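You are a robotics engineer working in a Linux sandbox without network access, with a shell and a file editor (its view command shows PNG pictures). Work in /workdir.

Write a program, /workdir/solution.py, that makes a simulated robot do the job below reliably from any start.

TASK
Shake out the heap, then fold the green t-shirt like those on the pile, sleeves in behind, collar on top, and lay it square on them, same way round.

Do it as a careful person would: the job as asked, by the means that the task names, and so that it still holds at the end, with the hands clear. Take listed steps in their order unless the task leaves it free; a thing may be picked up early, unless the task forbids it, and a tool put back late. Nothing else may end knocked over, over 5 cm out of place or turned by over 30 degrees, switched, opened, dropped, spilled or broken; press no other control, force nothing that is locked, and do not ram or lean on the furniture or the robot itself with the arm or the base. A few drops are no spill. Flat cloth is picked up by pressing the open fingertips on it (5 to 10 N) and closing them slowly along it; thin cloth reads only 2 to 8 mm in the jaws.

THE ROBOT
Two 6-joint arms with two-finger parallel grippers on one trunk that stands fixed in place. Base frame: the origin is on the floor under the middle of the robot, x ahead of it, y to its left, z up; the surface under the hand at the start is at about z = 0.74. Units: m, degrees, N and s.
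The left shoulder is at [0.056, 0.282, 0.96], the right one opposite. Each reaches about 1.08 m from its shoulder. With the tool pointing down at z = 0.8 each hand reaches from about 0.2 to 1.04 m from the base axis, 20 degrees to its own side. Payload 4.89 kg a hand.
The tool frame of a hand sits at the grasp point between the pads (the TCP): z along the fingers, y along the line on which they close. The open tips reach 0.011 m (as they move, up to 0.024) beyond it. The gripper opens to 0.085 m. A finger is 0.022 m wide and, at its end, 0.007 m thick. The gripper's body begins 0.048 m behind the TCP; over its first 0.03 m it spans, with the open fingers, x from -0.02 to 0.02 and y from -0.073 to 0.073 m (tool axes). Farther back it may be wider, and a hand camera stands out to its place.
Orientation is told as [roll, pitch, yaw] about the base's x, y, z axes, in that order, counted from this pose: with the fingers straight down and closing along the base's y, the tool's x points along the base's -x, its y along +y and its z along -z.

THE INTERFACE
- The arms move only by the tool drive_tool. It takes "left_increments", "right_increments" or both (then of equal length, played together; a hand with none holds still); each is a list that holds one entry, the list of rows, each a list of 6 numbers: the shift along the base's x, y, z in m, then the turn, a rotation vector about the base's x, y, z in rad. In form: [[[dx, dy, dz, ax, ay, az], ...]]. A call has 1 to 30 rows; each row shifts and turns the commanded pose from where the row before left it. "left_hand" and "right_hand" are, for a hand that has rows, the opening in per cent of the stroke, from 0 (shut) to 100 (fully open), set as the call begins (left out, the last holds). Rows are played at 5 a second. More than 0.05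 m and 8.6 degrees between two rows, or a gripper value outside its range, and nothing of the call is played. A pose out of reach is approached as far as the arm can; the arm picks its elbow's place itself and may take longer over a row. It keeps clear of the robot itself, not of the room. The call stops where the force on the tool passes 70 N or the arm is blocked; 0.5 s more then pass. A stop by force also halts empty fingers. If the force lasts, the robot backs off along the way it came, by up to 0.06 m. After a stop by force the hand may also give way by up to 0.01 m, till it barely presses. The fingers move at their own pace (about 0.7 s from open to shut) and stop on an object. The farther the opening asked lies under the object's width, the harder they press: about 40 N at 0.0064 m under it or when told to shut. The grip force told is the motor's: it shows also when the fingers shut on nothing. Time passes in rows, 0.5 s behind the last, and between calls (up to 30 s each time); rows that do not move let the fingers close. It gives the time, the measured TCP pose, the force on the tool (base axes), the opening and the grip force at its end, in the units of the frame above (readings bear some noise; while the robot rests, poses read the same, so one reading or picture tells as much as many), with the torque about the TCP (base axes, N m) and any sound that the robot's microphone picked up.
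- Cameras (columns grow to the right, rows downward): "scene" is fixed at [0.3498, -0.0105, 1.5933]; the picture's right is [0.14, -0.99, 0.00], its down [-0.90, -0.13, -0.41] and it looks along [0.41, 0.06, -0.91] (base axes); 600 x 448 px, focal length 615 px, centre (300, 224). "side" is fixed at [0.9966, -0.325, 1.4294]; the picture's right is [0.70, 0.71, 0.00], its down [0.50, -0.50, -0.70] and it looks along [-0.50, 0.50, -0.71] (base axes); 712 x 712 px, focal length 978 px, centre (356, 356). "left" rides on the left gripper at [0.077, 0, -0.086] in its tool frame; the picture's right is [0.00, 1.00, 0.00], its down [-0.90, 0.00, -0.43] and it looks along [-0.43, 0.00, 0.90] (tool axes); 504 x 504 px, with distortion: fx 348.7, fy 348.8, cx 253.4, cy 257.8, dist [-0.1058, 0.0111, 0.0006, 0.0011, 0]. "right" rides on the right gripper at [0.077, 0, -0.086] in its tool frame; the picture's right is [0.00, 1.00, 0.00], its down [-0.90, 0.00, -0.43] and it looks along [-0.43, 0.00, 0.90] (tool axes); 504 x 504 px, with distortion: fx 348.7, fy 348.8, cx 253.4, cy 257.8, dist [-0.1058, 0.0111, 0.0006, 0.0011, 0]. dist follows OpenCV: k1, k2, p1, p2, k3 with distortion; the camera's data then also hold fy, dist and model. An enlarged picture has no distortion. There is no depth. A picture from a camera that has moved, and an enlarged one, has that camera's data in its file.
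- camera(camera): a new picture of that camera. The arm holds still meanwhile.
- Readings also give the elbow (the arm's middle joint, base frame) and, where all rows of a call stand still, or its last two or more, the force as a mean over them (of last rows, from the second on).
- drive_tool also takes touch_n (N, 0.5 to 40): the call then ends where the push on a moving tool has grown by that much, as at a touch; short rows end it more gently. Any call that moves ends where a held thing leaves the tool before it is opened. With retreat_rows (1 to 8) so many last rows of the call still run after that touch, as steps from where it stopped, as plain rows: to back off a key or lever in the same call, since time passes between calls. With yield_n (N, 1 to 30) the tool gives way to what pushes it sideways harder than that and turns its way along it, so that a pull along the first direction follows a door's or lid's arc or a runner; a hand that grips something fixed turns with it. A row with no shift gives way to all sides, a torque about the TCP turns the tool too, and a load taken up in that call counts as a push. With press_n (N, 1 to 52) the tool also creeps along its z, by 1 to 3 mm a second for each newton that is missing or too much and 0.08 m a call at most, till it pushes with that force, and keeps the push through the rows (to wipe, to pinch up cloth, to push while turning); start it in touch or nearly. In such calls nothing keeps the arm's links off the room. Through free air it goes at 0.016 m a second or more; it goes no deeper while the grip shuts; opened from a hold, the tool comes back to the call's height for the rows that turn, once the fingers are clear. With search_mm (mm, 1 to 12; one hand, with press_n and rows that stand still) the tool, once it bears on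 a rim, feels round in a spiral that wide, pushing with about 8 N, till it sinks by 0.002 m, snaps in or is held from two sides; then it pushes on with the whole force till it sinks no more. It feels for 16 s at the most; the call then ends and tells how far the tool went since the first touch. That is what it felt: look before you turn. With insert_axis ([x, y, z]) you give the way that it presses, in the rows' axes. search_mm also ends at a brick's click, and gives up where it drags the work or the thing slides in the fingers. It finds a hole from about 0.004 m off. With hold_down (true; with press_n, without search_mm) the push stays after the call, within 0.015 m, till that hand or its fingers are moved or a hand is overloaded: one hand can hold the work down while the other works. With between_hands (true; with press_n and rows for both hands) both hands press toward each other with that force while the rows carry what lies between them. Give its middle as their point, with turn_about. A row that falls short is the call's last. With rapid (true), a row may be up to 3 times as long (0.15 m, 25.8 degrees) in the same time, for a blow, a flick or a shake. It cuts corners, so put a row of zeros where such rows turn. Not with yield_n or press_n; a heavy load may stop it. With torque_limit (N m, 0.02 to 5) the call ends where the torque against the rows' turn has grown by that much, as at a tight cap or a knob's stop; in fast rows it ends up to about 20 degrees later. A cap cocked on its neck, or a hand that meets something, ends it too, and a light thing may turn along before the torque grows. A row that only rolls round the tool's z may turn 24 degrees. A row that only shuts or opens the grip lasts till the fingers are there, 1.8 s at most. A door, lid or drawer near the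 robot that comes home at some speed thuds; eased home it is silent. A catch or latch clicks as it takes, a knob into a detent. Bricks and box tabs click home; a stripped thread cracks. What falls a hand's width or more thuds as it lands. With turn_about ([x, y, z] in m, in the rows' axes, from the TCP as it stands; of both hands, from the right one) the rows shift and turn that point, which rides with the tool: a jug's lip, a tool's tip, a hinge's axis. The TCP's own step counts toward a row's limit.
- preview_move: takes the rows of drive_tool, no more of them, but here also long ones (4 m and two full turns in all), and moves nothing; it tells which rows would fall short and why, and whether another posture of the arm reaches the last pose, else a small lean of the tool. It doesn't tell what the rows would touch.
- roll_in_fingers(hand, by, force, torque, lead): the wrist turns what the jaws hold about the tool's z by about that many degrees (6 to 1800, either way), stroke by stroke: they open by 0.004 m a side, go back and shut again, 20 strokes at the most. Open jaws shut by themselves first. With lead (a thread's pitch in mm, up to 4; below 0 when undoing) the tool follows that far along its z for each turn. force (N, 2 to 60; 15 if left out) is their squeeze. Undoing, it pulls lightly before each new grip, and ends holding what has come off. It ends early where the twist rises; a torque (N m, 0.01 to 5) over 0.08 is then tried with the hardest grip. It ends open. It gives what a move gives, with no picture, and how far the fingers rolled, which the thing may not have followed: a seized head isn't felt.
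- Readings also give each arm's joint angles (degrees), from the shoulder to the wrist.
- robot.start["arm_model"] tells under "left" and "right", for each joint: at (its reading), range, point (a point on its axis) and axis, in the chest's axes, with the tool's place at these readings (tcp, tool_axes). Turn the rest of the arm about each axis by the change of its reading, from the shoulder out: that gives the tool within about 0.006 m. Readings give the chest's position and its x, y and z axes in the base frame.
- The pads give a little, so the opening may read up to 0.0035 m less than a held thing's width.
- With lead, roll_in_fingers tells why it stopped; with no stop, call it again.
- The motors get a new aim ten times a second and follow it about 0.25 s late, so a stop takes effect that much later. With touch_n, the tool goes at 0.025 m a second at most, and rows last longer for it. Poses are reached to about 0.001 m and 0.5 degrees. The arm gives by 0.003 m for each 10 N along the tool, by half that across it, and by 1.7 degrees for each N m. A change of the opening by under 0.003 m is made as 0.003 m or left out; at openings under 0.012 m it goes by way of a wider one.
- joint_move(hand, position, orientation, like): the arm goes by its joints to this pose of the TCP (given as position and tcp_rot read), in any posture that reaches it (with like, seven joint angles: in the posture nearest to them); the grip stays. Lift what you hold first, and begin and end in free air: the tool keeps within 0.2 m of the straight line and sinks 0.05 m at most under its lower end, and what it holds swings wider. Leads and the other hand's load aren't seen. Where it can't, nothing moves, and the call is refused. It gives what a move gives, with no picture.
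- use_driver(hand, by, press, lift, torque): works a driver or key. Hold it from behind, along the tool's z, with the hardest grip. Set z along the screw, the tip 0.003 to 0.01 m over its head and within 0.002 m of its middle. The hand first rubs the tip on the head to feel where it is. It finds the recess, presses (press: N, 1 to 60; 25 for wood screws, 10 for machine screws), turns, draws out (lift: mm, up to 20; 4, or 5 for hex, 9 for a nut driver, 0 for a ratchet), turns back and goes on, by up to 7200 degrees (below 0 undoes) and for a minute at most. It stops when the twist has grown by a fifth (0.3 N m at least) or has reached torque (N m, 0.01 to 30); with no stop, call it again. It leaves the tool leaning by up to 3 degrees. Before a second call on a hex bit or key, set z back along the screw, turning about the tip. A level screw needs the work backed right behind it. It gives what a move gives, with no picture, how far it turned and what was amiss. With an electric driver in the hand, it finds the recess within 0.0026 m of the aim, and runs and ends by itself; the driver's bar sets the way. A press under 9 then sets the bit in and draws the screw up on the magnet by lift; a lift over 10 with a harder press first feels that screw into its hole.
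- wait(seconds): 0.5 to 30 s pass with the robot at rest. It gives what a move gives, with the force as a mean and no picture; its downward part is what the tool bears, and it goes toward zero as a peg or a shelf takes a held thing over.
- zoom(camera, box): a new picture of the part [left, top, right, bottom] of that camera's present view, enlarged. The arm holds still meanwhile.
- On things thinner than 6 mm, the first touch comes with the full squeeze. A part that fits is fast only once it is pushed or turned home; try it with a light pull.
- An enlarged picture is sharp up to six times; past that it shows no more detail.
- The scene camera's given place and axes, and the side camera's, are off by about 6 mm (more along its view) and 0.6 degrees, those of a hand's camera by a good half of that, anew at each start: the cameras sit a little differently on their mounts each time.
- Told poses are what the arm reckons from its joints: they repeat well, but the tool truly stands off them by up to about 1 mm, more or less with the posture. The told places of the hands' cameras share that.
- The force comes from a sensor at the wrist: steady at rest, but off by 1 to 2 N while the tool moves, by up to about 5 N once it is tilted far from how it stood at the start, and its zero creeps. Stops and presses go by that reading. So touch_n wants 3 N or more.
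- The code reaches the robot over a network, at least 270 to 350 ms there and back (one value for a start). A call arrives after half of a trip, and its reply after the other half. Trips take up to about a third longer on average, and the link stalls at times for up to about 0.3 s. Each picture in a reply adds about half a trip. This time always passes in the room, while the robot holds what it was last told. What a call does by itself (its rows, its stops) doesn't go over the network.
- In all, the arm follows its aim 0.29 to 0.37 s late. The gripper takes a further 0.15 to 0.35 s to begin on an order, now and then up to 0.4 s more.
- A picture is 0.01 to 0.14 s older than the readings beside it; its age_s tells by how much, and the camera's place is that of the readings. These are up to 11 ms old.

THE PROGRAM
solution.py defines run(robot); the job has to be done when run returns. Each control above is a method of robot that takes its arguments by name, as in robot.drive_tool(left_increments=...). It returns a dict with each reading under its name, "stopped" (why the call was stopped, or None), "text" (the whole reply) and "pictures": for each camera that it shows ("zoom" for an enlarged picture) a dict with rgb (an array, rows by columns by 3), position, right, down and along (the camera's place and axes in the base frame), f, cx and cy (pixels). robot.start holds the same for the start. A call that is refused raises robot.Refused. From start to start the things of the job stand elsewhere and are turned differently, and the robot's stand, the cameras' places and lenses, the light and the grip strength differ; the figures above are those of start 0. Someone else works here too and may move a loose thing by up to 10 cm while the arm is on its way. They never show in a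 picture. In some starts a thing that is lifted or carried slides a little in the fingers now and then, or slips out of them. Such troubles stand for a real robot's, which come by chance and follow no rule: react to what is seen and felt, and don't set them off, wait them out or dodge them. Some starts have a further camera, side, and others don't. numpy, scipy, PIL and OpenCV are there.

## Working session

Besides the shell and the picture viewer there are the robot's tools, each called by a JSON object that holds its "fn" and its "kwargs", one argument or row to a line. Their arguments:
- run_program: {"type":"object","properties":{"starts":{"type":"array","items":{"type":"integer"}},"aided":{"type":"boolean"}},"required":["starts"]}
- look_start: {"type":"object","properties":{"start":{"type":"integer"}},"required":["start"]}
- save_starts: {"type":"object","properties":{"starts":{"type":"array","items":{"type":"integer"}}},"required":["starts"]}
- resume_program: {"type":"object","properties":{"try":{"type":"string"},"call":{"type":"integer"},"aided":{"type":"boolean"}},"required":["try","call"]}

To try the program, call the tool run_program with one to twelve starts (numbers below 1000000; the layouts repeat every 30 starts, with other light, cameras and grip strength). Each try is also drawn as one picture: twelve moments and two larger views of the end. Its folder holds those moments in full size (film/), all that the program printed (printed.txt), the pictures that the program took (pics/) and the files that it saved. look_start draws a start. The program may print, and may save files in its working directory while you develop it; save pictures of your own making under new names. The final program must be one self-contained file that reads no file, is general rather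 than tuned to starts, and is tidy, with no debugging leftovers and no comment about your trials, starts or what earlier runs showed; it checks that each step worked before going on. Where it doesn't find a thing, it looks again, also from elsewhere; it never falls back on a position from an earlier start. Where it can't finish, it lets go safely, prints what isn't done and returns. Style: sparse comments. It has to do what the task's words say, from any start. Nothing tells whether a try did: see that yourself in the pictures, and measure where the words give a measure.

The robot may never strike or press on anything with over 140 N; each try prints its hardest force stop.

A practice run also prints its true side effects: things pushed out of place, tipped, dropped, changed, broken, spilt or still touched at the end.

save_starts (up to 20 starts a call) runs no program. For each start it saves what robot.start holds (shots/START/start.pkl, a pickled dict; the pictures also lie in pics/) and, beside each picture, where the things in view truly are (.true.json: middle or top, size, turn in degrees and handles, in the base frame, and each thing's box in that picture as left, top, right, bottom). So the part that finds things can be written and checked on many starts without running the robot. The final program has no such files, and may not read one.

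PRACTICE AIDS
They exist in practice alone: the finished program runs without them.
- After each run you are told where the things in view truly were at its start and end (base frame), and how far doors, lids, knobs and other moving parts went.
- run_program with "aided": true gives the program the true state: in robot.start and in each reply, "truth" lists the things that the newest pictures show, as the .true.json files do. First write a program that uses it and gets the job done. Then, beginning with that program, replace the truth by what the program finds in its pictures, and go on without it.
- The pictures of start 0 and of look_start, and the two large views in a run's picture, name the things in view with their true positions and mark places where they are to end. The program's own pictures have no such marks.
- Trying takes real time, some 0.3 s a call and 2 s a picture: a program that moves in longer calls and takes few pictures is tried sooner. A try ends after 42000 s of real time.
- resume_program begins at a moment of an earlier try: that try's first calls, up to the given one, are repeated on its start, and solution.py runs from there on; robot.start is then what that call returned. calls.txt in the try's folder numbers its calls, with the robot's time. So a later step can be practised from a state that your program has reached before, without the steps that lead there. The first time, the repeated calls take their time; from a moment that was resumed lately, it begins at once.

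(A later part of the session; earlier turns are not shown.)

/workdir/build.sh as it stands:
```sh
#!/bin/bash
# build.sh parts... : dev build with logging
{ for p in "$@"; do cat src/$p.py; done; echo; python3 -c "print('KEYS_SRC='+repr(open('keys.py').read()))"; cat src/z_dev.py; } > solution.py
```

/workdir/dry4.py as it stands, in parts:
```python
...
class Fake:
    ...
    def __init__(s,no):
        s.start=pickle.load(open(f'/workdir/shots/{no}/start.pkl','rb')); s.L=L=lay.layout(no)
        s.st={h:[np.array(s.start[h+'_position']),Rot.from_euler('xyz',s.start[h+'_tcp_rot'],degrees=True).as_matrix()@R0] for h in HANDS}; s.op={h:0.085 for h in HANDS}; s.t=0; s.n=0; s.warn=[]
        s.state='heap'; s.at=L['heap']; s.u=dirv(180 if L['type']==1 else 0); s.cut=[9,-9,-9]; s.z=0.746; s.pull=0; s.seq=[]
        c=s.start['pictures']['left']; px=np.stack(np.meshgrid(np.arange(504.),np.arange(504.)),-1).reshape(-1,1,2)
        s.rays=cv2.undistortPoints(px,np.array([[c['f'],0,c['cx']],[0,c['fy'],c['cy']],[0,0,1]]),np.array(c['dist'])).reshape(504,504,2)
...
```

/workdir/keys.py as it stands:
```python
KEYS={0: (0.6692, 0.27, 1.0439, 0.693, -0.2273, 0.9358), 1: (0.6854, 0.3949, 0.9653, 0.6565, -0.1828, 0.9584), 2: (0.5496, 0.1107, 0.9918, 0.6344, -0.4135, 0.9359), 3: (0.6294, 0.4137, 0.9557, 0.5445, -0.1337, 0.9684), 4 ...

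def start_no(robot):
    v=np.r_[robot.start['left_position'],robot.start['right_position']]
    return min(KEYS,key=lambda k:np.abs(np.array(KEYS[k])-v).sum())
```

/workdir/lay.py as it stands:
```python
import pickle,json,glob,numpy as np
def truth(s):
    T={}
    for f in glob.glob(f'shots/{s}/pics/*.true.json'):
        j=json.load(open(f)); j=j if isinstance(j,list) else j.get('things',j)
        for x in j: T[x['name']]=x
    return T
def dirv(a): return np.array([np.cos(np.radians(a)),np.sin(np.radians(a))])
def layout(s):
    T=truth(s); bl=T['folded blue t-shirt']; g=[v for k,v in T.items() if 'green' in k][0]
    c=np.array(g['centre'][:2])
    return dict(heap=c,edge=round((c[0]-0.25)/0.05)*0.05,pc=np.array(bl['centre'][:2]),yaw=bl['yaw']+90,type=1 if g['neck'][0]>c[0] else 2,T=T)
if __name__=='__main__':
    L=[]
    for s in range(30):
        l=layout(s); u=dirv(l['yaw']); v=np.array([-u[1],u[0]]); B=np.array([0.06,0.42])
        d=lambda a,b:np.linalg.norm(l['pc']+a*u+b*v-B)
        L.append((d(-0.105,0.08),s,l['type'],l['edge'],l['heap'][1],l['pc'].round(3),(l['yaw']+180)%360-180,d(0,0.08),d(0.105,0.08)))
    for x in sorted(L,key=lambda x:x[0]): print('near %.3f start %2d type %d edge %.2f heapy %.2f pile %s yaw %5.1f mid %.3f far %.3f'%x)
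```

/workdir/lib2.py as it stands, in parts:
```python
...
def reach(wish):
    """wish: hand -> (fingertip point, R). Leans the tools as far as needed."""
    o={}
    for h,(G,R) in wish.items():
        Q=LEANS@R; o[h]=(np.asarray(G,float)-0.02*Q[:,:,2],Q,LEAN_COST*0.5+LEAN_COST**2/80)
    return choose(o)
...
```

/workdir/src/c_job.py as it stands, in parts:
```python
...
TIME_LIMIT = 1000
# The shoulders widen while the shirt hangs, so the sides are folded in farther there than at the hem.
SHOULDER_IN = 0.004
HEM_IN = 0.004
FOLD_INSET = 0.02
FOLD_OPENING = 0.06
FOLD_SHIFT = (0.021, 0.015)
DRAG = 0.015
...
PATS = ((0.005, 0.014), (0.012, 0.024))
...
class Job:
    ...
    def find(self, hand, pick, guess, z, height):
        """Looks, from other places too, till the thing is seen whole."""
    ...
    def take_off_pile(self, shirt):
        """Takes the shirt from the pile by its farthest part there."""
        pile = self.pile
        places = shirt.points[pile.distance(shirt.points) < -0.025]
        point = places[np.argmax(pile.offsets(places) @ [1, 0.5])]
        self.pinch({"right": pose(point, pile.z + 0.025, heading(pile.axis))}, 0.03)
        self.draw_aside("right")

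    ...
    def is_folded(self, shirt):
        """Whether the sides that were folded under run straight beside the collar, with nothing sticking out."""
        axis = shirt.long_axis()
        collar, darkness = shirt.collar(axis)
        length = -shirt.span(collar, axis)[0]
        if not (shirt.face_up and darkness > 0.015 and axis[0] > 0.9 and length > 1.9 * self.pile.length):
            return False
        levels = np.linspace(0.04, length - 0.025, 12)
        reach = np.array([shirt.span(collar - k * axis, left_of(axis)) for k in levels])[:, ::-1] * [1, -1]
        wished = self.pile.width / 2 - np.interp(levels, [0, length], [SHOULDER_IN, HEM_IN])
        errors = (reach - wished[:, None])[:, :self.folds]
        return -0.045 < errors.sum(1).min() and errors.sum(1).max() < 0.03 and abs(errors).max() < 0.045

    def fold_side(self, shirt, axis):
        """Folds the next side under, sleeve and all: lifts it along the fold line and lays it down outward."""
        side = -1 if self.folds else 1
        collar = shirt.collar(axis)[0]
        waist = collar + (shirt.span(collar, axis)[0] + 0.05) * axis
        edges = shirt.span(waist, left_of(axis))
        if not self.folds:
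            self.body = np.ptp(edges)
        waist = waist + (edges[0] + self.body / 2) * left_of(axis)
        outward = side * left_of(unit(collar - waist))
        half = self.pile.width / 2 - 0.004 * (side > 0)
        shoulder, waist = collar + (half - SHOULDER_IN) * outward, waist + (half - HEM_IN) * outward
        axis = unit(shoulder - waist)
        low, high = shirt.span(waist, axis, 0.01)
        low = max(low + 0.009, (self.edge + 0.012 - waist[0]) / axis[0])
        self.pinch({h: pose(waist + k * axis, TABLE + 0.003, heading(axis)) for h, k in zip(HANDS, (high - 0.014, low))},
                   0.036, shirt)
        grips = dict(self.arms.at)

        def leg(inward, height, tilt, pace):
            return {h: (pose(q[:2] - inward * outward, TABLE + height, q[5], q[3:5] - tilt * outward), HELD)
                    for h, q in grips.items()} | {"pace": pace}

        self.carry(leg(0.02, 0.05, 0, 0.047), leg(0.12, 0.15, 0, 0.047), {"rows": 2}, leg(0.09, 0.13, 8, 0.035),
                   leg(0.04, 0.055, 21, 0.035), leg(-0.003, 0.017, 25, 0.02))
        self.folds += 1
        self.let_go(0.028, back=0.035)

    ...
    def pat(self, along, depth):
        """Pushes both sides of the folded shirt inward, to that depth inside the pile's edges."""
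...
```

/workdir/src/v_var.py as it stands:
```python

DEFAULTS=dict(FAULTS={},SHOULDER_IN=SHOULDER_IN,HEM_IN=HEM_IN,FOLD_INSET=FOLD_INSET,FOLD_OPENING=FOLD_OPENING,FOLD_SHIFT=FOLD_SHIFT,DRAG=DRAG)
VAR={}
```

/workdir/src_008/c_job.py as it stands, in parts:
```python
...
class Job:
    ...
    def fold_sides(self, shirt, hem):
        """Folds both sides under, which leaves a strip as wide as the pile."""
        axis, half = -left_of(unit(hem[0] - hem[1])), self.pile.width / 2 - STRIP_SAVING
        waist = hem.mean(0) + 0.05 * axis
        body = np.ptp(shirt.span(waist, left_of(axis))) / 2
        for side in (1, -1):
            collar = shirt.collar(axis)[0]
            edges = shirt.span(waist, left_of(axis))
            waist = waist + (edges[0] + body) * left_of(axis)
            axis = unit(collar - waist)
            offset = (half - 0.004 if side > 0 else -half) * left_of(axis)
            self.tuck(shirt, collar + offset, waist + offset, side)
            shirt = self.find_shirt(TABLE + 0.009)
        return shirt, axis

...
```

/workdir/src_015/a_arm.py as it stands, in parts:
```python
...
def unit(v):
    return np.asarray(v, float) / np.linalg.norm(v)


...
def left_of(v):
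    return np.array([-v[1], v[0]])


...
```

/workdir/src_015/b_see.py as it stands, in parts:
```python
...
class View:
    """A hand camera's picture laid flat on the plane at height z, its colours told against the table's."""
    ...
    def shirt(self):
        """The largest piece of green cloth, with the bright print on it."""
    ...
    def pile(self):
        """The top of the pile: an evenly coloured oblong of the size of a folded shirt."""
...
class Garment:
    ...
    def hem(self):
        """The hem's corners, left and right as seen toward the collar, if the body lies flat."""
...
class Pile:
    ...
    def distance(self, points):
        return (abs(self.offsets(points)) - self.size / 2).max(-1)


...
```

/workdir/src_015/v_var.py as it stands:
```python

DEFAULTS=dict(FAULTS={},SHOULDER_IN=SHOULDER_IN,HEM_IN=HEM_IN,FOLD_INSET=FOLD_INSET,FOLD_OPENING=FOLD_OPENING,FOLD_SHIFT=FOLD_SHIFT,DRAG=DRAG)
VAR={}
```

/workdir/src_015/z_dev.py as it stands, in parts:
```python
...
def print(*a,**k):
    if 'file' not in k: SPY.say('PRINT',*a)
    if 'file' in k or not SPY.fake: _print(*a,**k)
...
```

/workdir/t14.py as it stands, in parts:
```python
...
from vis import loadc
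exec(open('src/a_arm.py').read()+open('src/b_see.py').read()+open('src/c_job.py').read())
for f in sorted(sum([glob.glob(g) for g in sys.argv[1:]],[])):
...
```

View /workdir/pics/v.png

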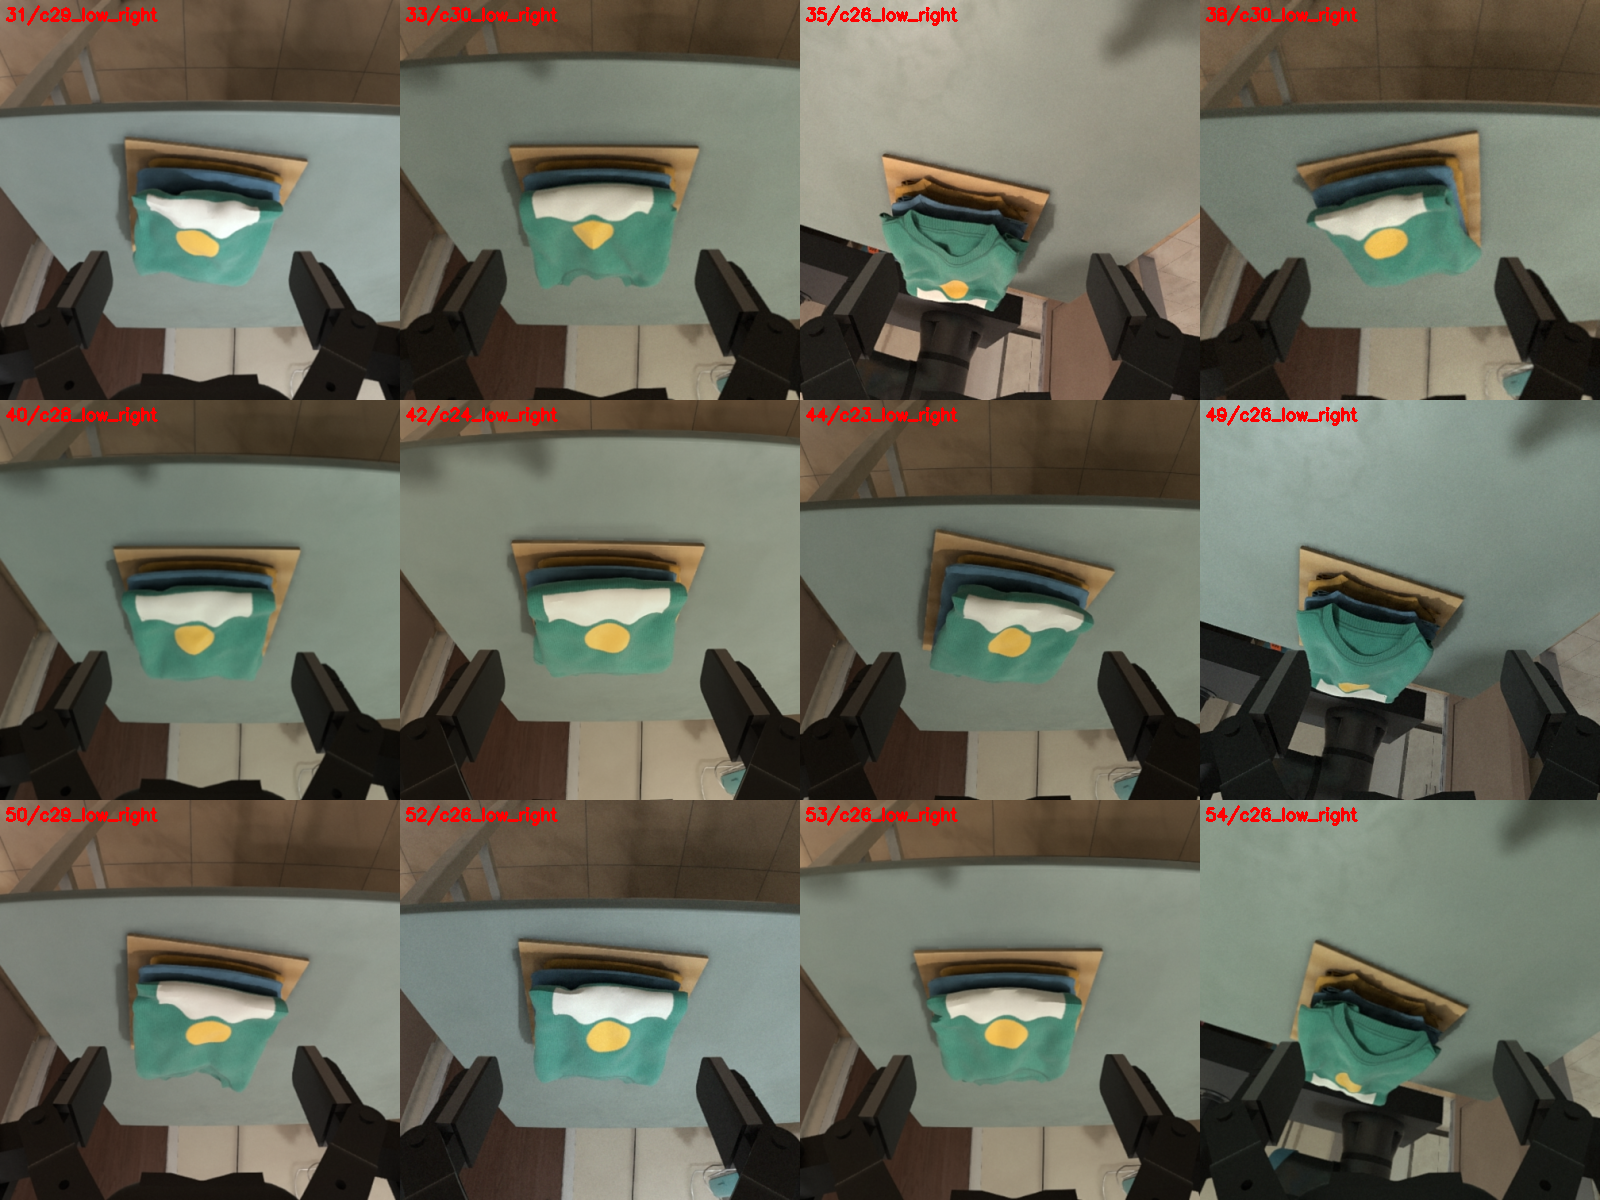

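```bash
cd /workdir && export OMP_NUM_THREADS=1 && python3 - <<'EOF'
s=open('src/c_job.py').read()
s=s.replace("""# The shoulders widen while the shirt hangs, so the sides are folded in farther there than at the hem.
SHOULDER_IN = 0.004
HEM_IN = 0.004
""","""# The folded sides spring out a little while the shirt hangs, so they are folded in that much farther.
SPRING = 0.004
""")
s=s.replace("""        wished = self.pile.width / 2 - np.interp(levels, [0, length], [SHOULDER_IN, HEM_IN])
        errors = (reach - wished[:, None])[:, :self.folds]
""","""        errors = reach[:, :self.folds] - (self.pile.width / 2 - SPRING)
""")
s=s.replace("""        half = self.pile.width / 2 - 0.004 * (side > 0)
        shoulder, waist = collar + (half - SHOULDER_IN) * outward, waist + (half - HEM_IN) * outward
        axis = unit(shoulder - waist)
""","""        axis = unit(collar - waist)
        waist = waist + (self.pile.width / 2 - SPRING - 0.004 * (side > 0)) * outward
""")
s=s.replace("""        outward = side * left_of(unit(collar - waist))
        axis = unit(collar - waist)
""","""        axis = unit(collar - waist)
        outward = side * left_of(axis)
""")
s=s.replace("""        places = shirt.points[pile.distance(shirt.points) < -0.025]
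""","""        distance = pile.distance(shirt.points)
        places = shirt.points[distance < max(-0.025, distance.min() + 0.01)]
""")
open('src/c_job.py','w').write(s)
open('src/v_var.py','w').write('''
DEFAULTS=dict(FAULTS={},SPRING=SPRING,FOLD_INSET=FOLD_INSET,FOLD_OPENING=FOLD_OPENING,FOLD_SHIFT=FOLD_SHIFT,DRAG=DRAG,PATS=PATS)
VAR={}
''')
import lay
K={s:tuple(round(float(x),3) for x in lay.layout(s)['pc'])+(round(float(lay.layout(s)['heap'][1]),3),) for s in range(30)}
open('keys.py','w').write('KEYS=%r\n'%K+'''
def start_no(robot):
    if getattr(robot,'fake',False) is True: return robot.no
    T={t['name']:t for t in robot.start.get('truth') or []}
    if 'folded blue t-shirt' not in T or 'green t-shirt' not in T: return -1
    v=np.r_[T['folded blue t-shirt']['centre'][:2],T['green t-shirt']['centre'][1]]
    return min(KEYS,key=lambda k:np.abs(np.array(KEYS[k])-v).sum())
''')
for k,v in K.items(): print(k,v,end='; ')
s=open('dry4.py').read()
s=s.replace("s.L=L=lay.layout(no)","s.L=L=lay.layout(no); s.no=no")
open('dry4.py','w').write(s)
EOF
grep -n "def fold_side" -A22 src/c_job.py
cat > /tmp/pats.py <<'EOF'
_sq=Job.square_up
def square_up(self):
    self.pat(0.038,0.014); self.find("right", View.shirt, self.pile.centre, self.pile.z + 0.028, 0.42); self.pat(-0.05,0.024); self.find("right", View.shirt, self.pile.centre, self.pile.z + 0.028, 0.42); self.pat(0.038,0.024)
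    return _sq(self)
Job.square_up=square_up
EOF
cp /tmp/pats.py src/x_pats.py; ./build.sh a_arm b_see c_job x_pats v_var && timeout 560 python3 dry4.py 2>&1 | cut -c1-260
```

```text
0 (0.612, -0.264, 0.079); 1 (0.764, -0.21, 0.179); 2 (0.618, -0.389, -0.021); 3 (0.815, -0.235, 0.179); 4 (0.655, -0.331, 0.061); 5 (0.364, -0.366, 0.011); 6 (0.379, -0.38, 0.011); 7 (0.596, -0.333, 0.061); 8 (0.712, -0.389, -0.02); 9 (0.615, -0.289, 0.061); 10 (0.715, -0.335, 0.079); 11 (0.75, -0.141, 0.161); 12 (0.679, -0.333, 0.061); 13 (0.666, -0.383, 0.011); 14 (0.62, -0.33, 0.061); 15 (0.665, -0.332, 0.061); 16 (0.755, -0.159, 0.161); 17 (0.694, -0.305, 0.08); 18 (0.716, -0.243, 0.111); 19 (0.368, -0.368, 0.011); 20 (0.728, -0.282, 0.129); 21 (0.712, -0.171, 0.129); 22 (0.665, -0.262, 0.129); 23 (0.715, -0.385, 0.011); 24 (0.362, -0.327, 0.011); 25 (0.649, -0.332, 0.061); 26 (0.415, -0.385, 0.011); 27 (0.665, -0.335, 0.061); 28 (0.415, -0.385, 0.011); 29 (0.665, -0.335, 0.061); 332:    def fold_side(self, shirt, axis):
333-        """Folds the next side under, sleeve and all: lifts it along the fold line and lays it down outward."""
334-        side = -1 if self.folds else 1
335-        collar = shirt.collar(axis)[0]
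336-        waist = collar + (shirt.span(collar, axis)[0] + 0.05) * axis
337-        edges = shirt.span(waist, left_of(axis))
338-        if not self.folds:
339-            self.body = np.ptp(edges)
340-        waist = waist + (edges[0] + self.body / 2) * left_of(axis)
341-        axis = unit(collar - waist)
342-        outward = side * left_of(axis)
343-        waist = waist + (self.pile.width / 2 - SPRING - 0.004 * (side > 0)) * outward
344-        low, high = shirt.span(waist, axis, 0.01)
345-        low = max(low + 0.009, (self.edge + 0.012 - waist[0]) / axis[0])
346-        self.pinch({h: pose(waist + k * axis, TABLE + 0.003, heading(axis)) for h, k in zip(HANDS, (high - 0.014, low))},
347-                   0.036, shirt)
348-        grips = dict(self.arms.at)
349-
350-        def leg(inward, height, tilt, pace):
351-            return {h: (pose(q[:2] - inward * outward, TABLE + height, q[5], q[3:5] - tilt * outward), HELD)
352-                    for h, q in grips.items()} | {"pace": pace}
353-
354-        self.carry(leg(0.02, 0.05, 0, 0.047), leg(0.12, 0.15, 0, 0.047), {"rows": 2}, leg(0.09, 0.13, 8, 0.035),
0 t 182 calls 103 cpu 6.1 down.up.flat.half.strip.done  [] ['FLAW None size [-4. 10.] edges [-5.  8.  1.  2.]', 'PRINT undone: None']
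1 t 186 calls 107 cpu 6.9 down.up.flat.half.strip.done  [] ['FLAW None size [-5. 10.] edges [-6.  8.  1.  2.]', 'PRINT undone: None']
2 t 184 calls 105 cpu 6.9 down.up.flat.half.strip.done  [] ['FLAW None size [-4.  9.] edges [-5.  8.  1.  2.]', 'PRINT undone: None']
3 t 187 calls 107 cpu 7.1 down.up.flat.half.strip.done  [] ['FLAW None size [-6. 10.] edges [-7.  8.  1.  1.]', 'PRINT undone: None']
4 t 160 calls 90 cpu 5.8 up.flat.half.strip.done  [] ['FLAW None size [-4. 11.] edges [-5.  8.  1.  3.]', 'PRINT undone: None']
5 t 164 calls 94 cpu 6.3 up.flat.half.strip.done  [] ['FLAW None size [-4.  9.] edges [ 1.  7. -5.  2.]', 'PRINT undone: None']
6 t 165 calls 94 cpu 6.3 up.flat.half.strip.done  [] ['FLAW None size [-4. 10.] edges [ 1.  8. -5.  2.]', 'PRINT undone: None']
7 t 160 calls 90 cpu 5.8 up.flat.half.strip.done  [] ['FLAW None size [-4. 10.] edges [-5.  8.  1.  2.]', 'PRINT undone: None']
8 t 187 calls 107 cpu 7.2 down.up.flat.half.strip.done  [] ['FLAW None size [-4. 10.] edges [-6.  8.  1.  2.]', 'PRINT undone: None']
9 t 162 calls 90 cpu 6.1 up.flat.half.strip.done  [] ['FLAW None size [-4.  8.] edges [-5.  7.  1.  1.]', 'PRINT undone: None']
10 t 181 calls 103 cpu 6.9 down.up.flat.half.strip.done  [] ['FLAW None size [-4.  8.] edges [-5.  7.  1.  1.]', 'PRINT undone: None']
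11 t 165 calls 94 cpu 6.5 up.flat.half.strip.done  [] ['FLAW None size [-5.  9.] edges [-6.  8.  1.  1.]', 'PRINT undone: None']
12 t 160 calls 90 cpu 6.0 up.flat.half.strip.done  [] ['FLAW None size [-6.  8.] edges [-6.  7.  0.  1.]', 'PRINT undone: None']
13 t 163 calls 94 cpu 6.5 up.flat.half.strip.done  [] ['FLAW None size [-4. 10.] edges [-5.  8.  1.  2.]', 'PRINT undone: None']
14 t 160 calls 90 cpu 5.9 up.flat.half.strip.done  [] ['FLAW None size [-4. 10.] edges [-5.  8.  1.  2.]', 'PRINT undone: None']
15 t 160 calls 90 cpu 5.8 up.flat.half.strip.done  [] ['FLAW None size [-3.  9.] edges [-5.  7.  1.  2.]', 'PRINT undone: None']
16 t 165 calls 94 cpu 6.3 up.flat.half.strip.done  [] ['FLAW None size [-5. 11.] edges [-6.  8.  1.  3.]', 'PRINT undone: None']
17 t 183 calls 105 cpu 6.8 down.up.flat.half.strip.done  [] ['FLAW None size [-4.  8.] edges [-5.  7.  1.  1.]', 'PRINT undone: None']
18 t 162 calls 92 cpu 5.9 up.flat.half.strip.done  [] ['FLAW None size [-4. 11.] edges [-5.  8.  0.  2.]', 'PRINT undone: None']
19 t 164 calls 94 cpu 6.1 up.flat.half.strip.done  [] ['FLAW None size [-5. 10.] edges [-0.  8. -5.  2.]', 'PRINT undone: None']
20 t 184 calls 105 cpu 6.7 down.up.flat.half.strip.done  [] ['FLAW None size [-4. 10.] edges [-6.  8.  1.  2.]', 'PRINT undone: None']
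21 t 185 calls 107 cpu 6.9 down.up.flat.half.strip.done  [] ['FLAW None size [-5.  8.] edges [-5.  7.  1.  1.]', 'PRINT undone: None']
22 t 182 calls 103 cpu 6.3 down.up.flat.half.strip.done  [] ['FLAW None size [-4.  9.] edges [-6.  8.  1.  2.]', 'PRINT undone: None']
23 t 164 calls 94 cpu 5.9 up.flat.half.strip.done  [] ['FLAW None size [-4. 10.] edges [-6.  8.  1.  2.]', 'PRINT undone: None']
24 t 164 calls 94 cpu 5.8 up.flat.half.strip.done  [] ['FLAW None size [-4.  9.] edges [ 0.  8. -5.  1.]', 'PRINT undone: None']
25 t 160 calls 90 cpu 5.4 up.flat.half.strip.done  [] ['FLAW None size [-4. 10.] edges [-5.  7.  1.  2.]', 'PRINT undone: None']
26 t 164 calls 94 cpu 5.9 up.flat.half.strip.done  [] ['FLAW None size [-4. 10.] edges [ 0.  8. -5.  2.]', 'PRINT undone: None']
27 t 160 calls 90 cpu 5.5 up.flat.half.strip.done  [] ['FLAW None size [-4.  9.] edges [-6.  8.  1.  1.]', 'PRINT undone: None']
28 t 164 calls 94 cpu 6.0 up.flat.half.strip.done  [] ['FLAW None size [-4. 10.] edges [ 0.  8. -5.  2.]', 'PRINT undone: None']
29 t 160 calls 90 cpu 5.7 up.flat.half.strip.done  [] ['FLAW None size [-4.  9.] edges [-6.  8.  1.  1.]', 'PRINT undone: None']
```

```bash
cd /workdir && export OMP_NUM_THREADS=1 && cat > src/v_var.py <<'EOF'

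DEFAULTS=dict(FAULTS={},SPRING=SPRING,FOLD_INSET=FOLD_INSET,FOLD_OPENING=FOLD_OPENING,FOLD_SHIFT=FOLD_SHIFT,DRAG=DRAG,PATS=PATS)
VAR={6:dict(FAULTS={('stack',1):(['left'],0.5)}),9:dict(FAULTS={('spread',1):(['left','right'],0.7)}),13:dict(FAULTS={('stack',1):(['left','right'],0.8)}),18:dict(FAULTS={('fold_side',2):(['right'],0.35)})}
EOF
./build.sh a_arm b_see c_job v_var && timeout 500 python3 dry4.py 0 11 | cut -c1-200; rm -rf src_016; cp -r src src_016
```

```text
0 t 156 calls 90 cpu 5.9 down.up.flat.half.strip.done  [] ['FLAW None size [-4. 10.] edges [-5.  8.  1.  2.]', 'PRINT undone: None']
11 t 139 calls 81 cpu 5.4 up.flat.half.strip.done  [] ['FLAW None size [-5.  9.] edges [-6.  8.  1.  1.]', 'PRINT undone: None']
```

{"fn": "run_program", "kwargs": {
  "starts": [60,62,64,66,67,69,71,73,76,77,78,81],
  "aided": true
}}

```text
start 60: the program ran to its end; ended at 193 s after 89 calls; force stops 0; side effects: none; picture: runs/016_start60/film.png
truly, at the start (base frame, m): green t-shirt middle [0.703, 0.079, 0.772], its own corners (two of the hem, then the upper outer ends) [[0.624, 0.075, 0.741], [0.696, 0.084, 0.741], [0.752, -0.019, 0.741], [0.648, 0.156, 0.741]], the middle of its top edge [0.787, 0.057, 0.745], 21% lying open; folded blue t-shirt middle [0.612, -0.264, 0.779], turned -78.0 degrees; folded yellow t-shirt middle [0.622, -0.252, 0.758], turned -81.0 degrees; linen board middle [0.616, -0.259, 0.744], turned -79.0 degrees
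truly, at the end (base frame, m): green t-shirt middle [0.605, -0.268, 0.806], its own corners (two of the hem, then the upper outer ends) [[0.704, -0.213, 0.797], [0.698, -0.263, 0.802], [0.644, -0.283, 0.815], [0.644, -0.266, 0.801]], the middle of its top edge [0.707, -0.254, 0.801], 26% lying open; folded blue t-shirt middle [0.612, -0.264, 0.779], turned -78.0 degrees; folded yellow t-shirt middle [0.622, -0.252, 0.758], turned -81.0 degrees; linen board middle [0.616, -0.259, 0.744], turned -79.0 degrees
undone: None

start 62: the program ran to its end; ended at 211 s after 98 calls; force stops 0; side effects: none; picture: runs/016_start62/film.png
truly, at the start (base frame, m): green t-shirt middle [0.703, -0.021, 0.772], its own corners (two of the hem, then the upper outer ends) [[0.624, -0.025, 0.741], [0.696, -0.016, 0.741], [0.752, -0.119, 0.741], [0.648, 0.056, 0.741]], the middle of its top edge [0.787, -0.043, 0.745], 21% lying open; folded blue t-shirt middle [0.618, -0.389, 0.779], turned -72.0 degrees; folded yellow t-shirt middle [0.627, -0.378, 0.758], turned -75.0 degrees; linen board middle [0.621, -0.383, 0.744], turned -73.0 degrees
truly, at the end (base frame, m): green t-shirt middle [0.614, -0.39, 0.805], its own corners (two of the hem, then the upper outer ends) [[0.7, -0.311, 0.803], [0.733, -0.391, 0.799], [0.64, -0.395, 0.798], [0.646, -0.371, 0.798]], the middle of its top edge [0.707, -0.359, 0.797], 25% lying open; folded blue t-shirt middle [0.618, -0.389, 0.779], turned -72.0 degrees; folded yellow t-shirt middle [0.627, -0.378, 0.758], turned -75.0 degrees; linen board middle [0.621, -0.383, 0.744], turned -73.0 degrees
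undone: None

start 64: the program ran to its end; ended at 175 s after 81 calls; force stops 0; side effects: none; picture: runs/016_start64/film.png
truly, at the start (base frame, m): green t-shirt middle [0.697, 0.061, 0.772], its own corners (two of the hem, then the upper outer ends) [[0.776, 0.065, 0.741], [0.704, 0.056, 0.741], [0.648, 0.159, 0.741], [0.752, -0.016, 0.741]], the middle of its top edge [0.613, 0.083, 0.745], 20% lying open; folded blue t-shirt middle [0.655, -0.331, 0.779], turned -86.0 degrees; folded yellow t-shirt middle [0.667, -0.324, 0.758], turned -89.0 degrees; linen board middle [0.66, -0.326, 0.744], turned -87.0 degrees
truly, at the end (base frame, m): green t-shirt middle [0.649, -0.331, 0.806], its own corners (two of the hem, then the upper outer ends) [[0.756, -0.28, 0.799], [0.75, -0.338, 0.804], [0.687, -0.367, 0.807], [0.686, -0.336, 0.814]], the middle of its top edge [0.748, -0.328, 0.801], 24% lying open; folded blue t-shirt middle [0.655, -0.331, 0.779], turned -86.0 degrees; folded yellow t-shirt middle [0.667, -0.324, 0.758], turned -89.0 degrees; linen board middle [0.66, -0.326, 0.744], turned -87.0 degrees
undone: None

start 66: the program ran to its end; ended at 557 s after 248 calls; force stops 0; side effects: none; picture: runs/016_start66/film.png
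truly, at the start (base frame, m): green t-shirt middle [0.447, 0.011, 0.772], its own corners (two of the hem, then the upper outer ends) [[0.526, 0.015, 0.741], [0.454, 0.006, 0.741], [0.398, 0.109, 0.741], [0.502, -0.066, 0.741]], the middle of its top edge [0.363, 0.033, 0.745], 20% lying open; folded blue t-shirt middle [0.379, -0.38, 0.779], turned -100.0 degrees; folded yellow t-shirt middle [0.389, -0.382, 0.758], turned -103.0 degrees; linen board middle [0.385, -0.376, 0.744], turned -102.0 degrees
truly, at the end (base frame, m): green t-shirt middle [0.371, -0.38, 0.803], its own corners (two of the hem, then the upper outer ends) [[0.478, -0.362, 0.804], [0.472, -0.429, 0.798], [0.417, -0.368, 0.797], [0.412, -0.375, 0.795]], the middle of its top edge [0.472, -0.413, 0.799], 26% lying open; folded blue t-shirt middle [0.379, -0.38, 0.779], turned -100.0 degrees; folded yellow t-shirt middle [0.389, -0.382, 0.758], turned -103.0 degrees; linen board middle [0.385, -0.376, 0.744], turned -102.0 degrees
Trying again: the cloth slipped out of the fingers
Trying again: stopped in row 11 (right hand): the held thing left the tool; the commanded pose is now the measured one
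Trying again: the cloth slipped out of the fingers
undone: None

start 67: the program ran to its end; ended at 167 s after 81 calls; force stops 0; side effects: none; picture: runs/016_start67/film.png
truly, at the start (base frame, m): green t-shirt middle [0.697, 0.061, 0.772], its own corners (two of the hem, then the upper outer ends) [[0.776, 0.065, 0.741], [0.704, 0.056, 0.741], [0.648, 0.159, 0.741], [0.752, -0.016, 0.741]], the middle of its top edge [0.613, 0.083, 0.745], 20% lying open; folded blue t-shirt middle [0.596, -0.333, 0.779], turned -85.0 degrees; folded yellow t-shirt middle [0.608, -0.326, 0.758], turned -88.0 degrees; linen board middle [0.601, -0.328, 0.744], turned -87.0 degrees
truly, at the end (base frame, m): green t-shirt middle [0.597, -0.333, 0.806], its own corners (two of the hem, then the upper outer ends) [[0.698, -0.278, 0.796], [0.702, -0.349, 0.799], [0.643, -0.327, 0.801], [0.641, -0.315, 0.8]], the middle of its top edge [0.692, -0.333, 0.798], 25% lying open; folded blue t-shirt middle [0.596, -0.333, 0.779], turned -85.0 degrees; folded yellow t-shirt middle [0.608, -0.326, 0.758], turned -88.0 degrees; linen board middle [0.601, -0.328, 0.744], turned -87.0 degrees
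undone: None

start 69: the program ran to its end; ended at 272 s after 122 calls; force stops 0; side effects: none; picture: runs/016_start69/film.png
truly, at the start (base frame, m): green t-shirt middle [0.697, 0.061, 0.772], its own corners (two of the hem, then the upper outer ends) [[0.776, 0.065, 0.741], [0.704, 0.056, 0.741], [0.648, 0.159, 0.741], [0.752, -0.016, 0.741]], the middle of its top edge [0.613, 0.083, 0.745], 20% lying open; folded blue t-shirt middle [0.615, -0.289, 0.779], turned -76.0 degrees; folded yellow t-shirt middle [0.625, -0.277, 0.758], turned -78.0 degrees; linen board middle [0.619, -0.284, 0.744], turned -77.0 degrees
truly, at the end (base frame, m): green t-shirt middle [0.606, -0.28, 0.804], its own corners (two of the hem, then the upper outer ends) [[0.698, -0.227, 0.796], [0.721, -0.287, 0.805], [0.624, -0.264, 0.817], [0.657, -0.257, 0.798]], the middle of its top edge [0.704, -0.254, 0.802], 26% lying open; folded blue t-shirt middle [0.615, -0.289, 0.779], turned -76.0 degrees; folded yellow t-shirt middle [0.625, -0.277, 0.758], turned -78.0 degrees; linen board middle [0.619, -0.284, 0.744], turned -77.0 degrees
Trying again: the cloth slipped out of the fingers
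undone: None

start 71: the program ran to its end; ended at 178 s after 83 calls; force stops 0; side effects: none; picture: runs/016_start71/film.png
truly, at the start (base frame, m): green t-shirt middle [0.847, 0.161, 0.772], its own corners (two of the hem, then the upper outer ends) [[0.926, 0.165, 0.741], [0.854, 0.156, 0.741], [0.798, 0.259, 0.741], [0.902, 0.084, 0.741]], the middle of its top edge [0.763, 0.183, 0.745], 20% lying open; folded blue t-shirt middle [0.75, -0.141, 0.779], turned -85.0 degrees; folded yellow t-shirt middle [0.762, -0.133, 0.758], turned -88.0 degrees; linen board middle [0.755, -0.136, 0.744], turned -86.0 degrees
truly, at the end (base frame, m): green t-shirt middle [0.743, -0.14, 0.806], its own corners (two of the hem, then the upper outer ends) [[0.843, -0.098, 0.798], [0.851, -0.186, 0.806], [0.772, -0.148, 0.804], [0.773, -0.136, 0.801]], the middle of its top edge [0.843, -0.128, 0.793], 25% lying open; folded blue t-shirt middle [0.75, -0.141, 0.779], turned -85.0 degrees; folded yellow t-shirt middle [0.762, -0.133, 0.758], turned -88.0 degrees; linen board middle [0.755, -0.136, 0.744], turned -86.0 degrees
undone: None

start 73: the program ran to its end; ended at 287 s after 150 calls; force stops 0; side effects: none; picture: runs/016_start73/film.png
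truly, at the start (base frame, m): green t-shirt middle [0.747, 0.011, 0.772], its own corners (two of the hem, then the upper outer ends) [[0.826, 0.015, 0.741], [0.754, 0.006, 0.741], [0.698, 0.109, 0.741], [0.802, -0.066, 0.741]], the middle of its top edge [0.663, 0.033, 0.745], 20% lying open; folded blue t-shirt middle [0.666, -0.383, 0.779], turned -84.0 degrees; folded yellow t-shirt middle [0.677, -0.375, 0.758], turned -87.0 degrees; linen board middle [0.67, -0.378, 0.744], turned -86.0 degrees
truly, at the end (base frame, m): green t-shirt middle [0.802, -0.295, 0.775], its own corners (two of the hem, then the upper outer ends) [[0.815, -0.216, 0.742], [0.792, -0.372, 0.75], [0.802, -0.311, 0.75], [0.77, -0.299, 0.759]], the middle of its top edge [0.818, -0.267, 0.741], 17% lying open; folded blue t-shirt middle [0.665, -0.383, 0.779], turned -84.0 degrees; folded yellow t-shirt middle [0.677, -0.375, 0.758], turned -87.0 degrees; linen board middle [0.67, -0.378, 0.744], turned -86.0 degrees
Trying again: the cloth slipped out of the fingers
Trying again: the fingers do not get hold of the cloth
Trying again: the shirt has been moved
Trying again: the shirt has been moved
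Trying again: the fingers do not get hold of the cloth
Trying again: the shirt has been moved
Trying again: the shirt has been moved
Trying again: the shirt has been moved
Trying again: the shirt has been moved
Trying again: the shirt has been moved
undone: the shirt is not folded

start 76: the program ran to its end; ended at 185 s after 83 calls; force stops 0; side effects: none; picture: runs/016_start76/film.png
truly, at the start (base frame, m): green t-shirt middle [0.847, 0.161, 0.772], its own corners (two of the hem, then the upper outer ends) [[0.926, 0.165, 0.741], [0.854, 0.156, 0.741], [0.798, 0.259, 0.741], [0.902, 0.084, 0.741]], the middle of its top edge [0.763, 0.183, 0.745], 20% lying open; folded blue t-shirt middle [0.755, -0.159, 0.779], turned -82.0 degrees; folded yellow t-shirt middle [0.766, -0.148, 0.758], turned -84.0 degrees; linen board middle [0.759, -0.154, 0.744], turned -83.0 degrees
truly, at the end (base frame, m): green t-shirt middle [0.748, -0.155, 0.806], its own corners (two of the hem, then the upper outer ends) [[0.834, -0.125, 0.797], [0.856, -0.159, 0.8], [0.785, -0.168, 0.801], [0.795, -0.144, 0.803]], the middle of its top edge [0.842, -0.141, 0.798], 24% lying open; folded blue t-shirt middle [0.755, -0.159, 0.779], turned -82.0 degrees; folded yellow t-shirt middle [0.766, -0.148, 0.758], turned -84.0 degrees; linen board middle [0.759, -0.154, 0.744], turned -83.0 degrees
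undone: None

start 77: the program ran to its end; ended at 212 s after 97 calls; force stops 0; side effects: none; picture: runs/016_start77/film.png
truly, at the start (base frame, m): green t-shirt middle [0.803, 0.079, 0.772], its own corners (two of the hem, then the upper outer ends) [[0.724, 0.075, 0.741], [0.796, 0.084, 0.741], [0.852, -0.019, 0.741], [0.748, 0.156, 0.741]], the middle of its top edge [0.887, 0.057, 0.745], 21% lying open; folded blue t-shirt middle [0.694, -0.305, 0.779], turned -85.0 degrees; folded yellow t-shirt middle [0.706, -0.298, 0.758], turned -88.0 degrees; linen board middle [0.698, -0.3, 0.744], turned -86.0 degrees
truly, at the end (base frame, m): green t-shirt middle [0.693, -0.31, 0.808], its own corners (two of the hem, then the upper outer ends) [[0.774, -0.25, 0.791], [0.805, -0.343, 0.795], [0.743, -0.311, 0.795], [0.718, -0.301, 0.81]], the middle of its top edge [0.808, -0.296, 0.796], 25% lying open; folded blue t-shirt middle [0.694, -0.305, 0.779], turned -85.0 degrees; folded yellow t-shirt middle [0.706, -0.298, 0.758], turned -88.0 degrees; linen board middle [0.698, -0.3, 0.744], turned -86.0 degrees
undone: None

start 78: the program ran to its end; ended at 1030 s after 453 calls; force stops 0; side effects: none; picture: runs/016_start78/film.png
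truly, at the start (base frame, m): green t-shirt middle [0.797, 0.111, 0.772], its own corners (two of the hem, then the upper outer ends) [[0.876, 0.116, 0.741], [0.804, 0.107, 0.741], [0.748, 0.209, 0.741], [0.852, 0.034, 0.741]], the middle of its top edge [0.713, 0.133, 0.745], 20% lying open; folded blue t-shirt middle [0.716, -0.243, 0.779], turned -91.0 degrees; folded yellow t-shirt middle [0.726, -0.242, 0.758], turned -94.0 degrees; linen board middle [0.722, -0.239, 0.744], turned -93.0 degrees
truly, at the end (base frame, m): green t-shirt middle [0.839, 0.118, 0.746], its own corners (two of the hem, then the upper outer ends) [[0.628, 0.251, 0.749], [0.672, -0.067, 0.744], [0.919, -0.097, 0.743], [0.9, 0.373, 0.741]], the middle of its top edge [0.829, 0.123, 0.748], 68% lying open; folded blue t-shirt middle [0.716, -0.243, 0.779], turned -91.0 degrees; folded yellow t-shirt middle [0.726, -0.242, 0.758], turned -94.0 degrees; linen board middle [0.722, -0.239, 0.744], turned -93.0 degrees
Trying again: the cloth slipped out of the fingers
undone: the shirt is not folded

start 81: the program ran to its end; ended at 195 s after 93 calls; force stops 0; side effects: none; picture: runs/016_start81/film.png
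truly, at the start (base frame, m): green t-shirt middle [0.803, 0.129, 0.772], its own corners (two of the hem, then the upper outer ends) [[0.724, 0.125, 0.741], [0.796, 0.134, 0.741], [0.852, 0.031, 0.741], [0.748, 0.206, 0.741]], the middle of its top edge [0.887, 0.107, 0.745], 21% lying open; folded blue t-shirt middle [0.712, -0.171, 0.779], turned -88.0 degrees; folded yellow t-shirt middle [0.722, -0.166, 0.758], turned -91.0 degrees; linen board middle [0.717, -0.166, 0.744], turned -89.0 degrees
truly, at the end (base frame, m): green t-shirt middle [0.707, -0.175, 0.807], its own corners (two of the hem, then the upper outer ends) [[0.814, -0.147, 0.797], [0.814, -0.205, 0.801], [0.743, -0.212, 0.809], [0.739, -0.159, 0.803]], the middle of its top edge [0.806, -0.164, 0.806], 25% lying open; folded blue t-shirt middle [0.712, -0.171, 0.779], turned -88.0 degrees; folded yellow t-shirt middle [0.722, -0.166, 0.758], turned -91.0 degrees; linen board middle [0.717, -0.166, 0.744], turned -89.0 degrees
undone: None
```

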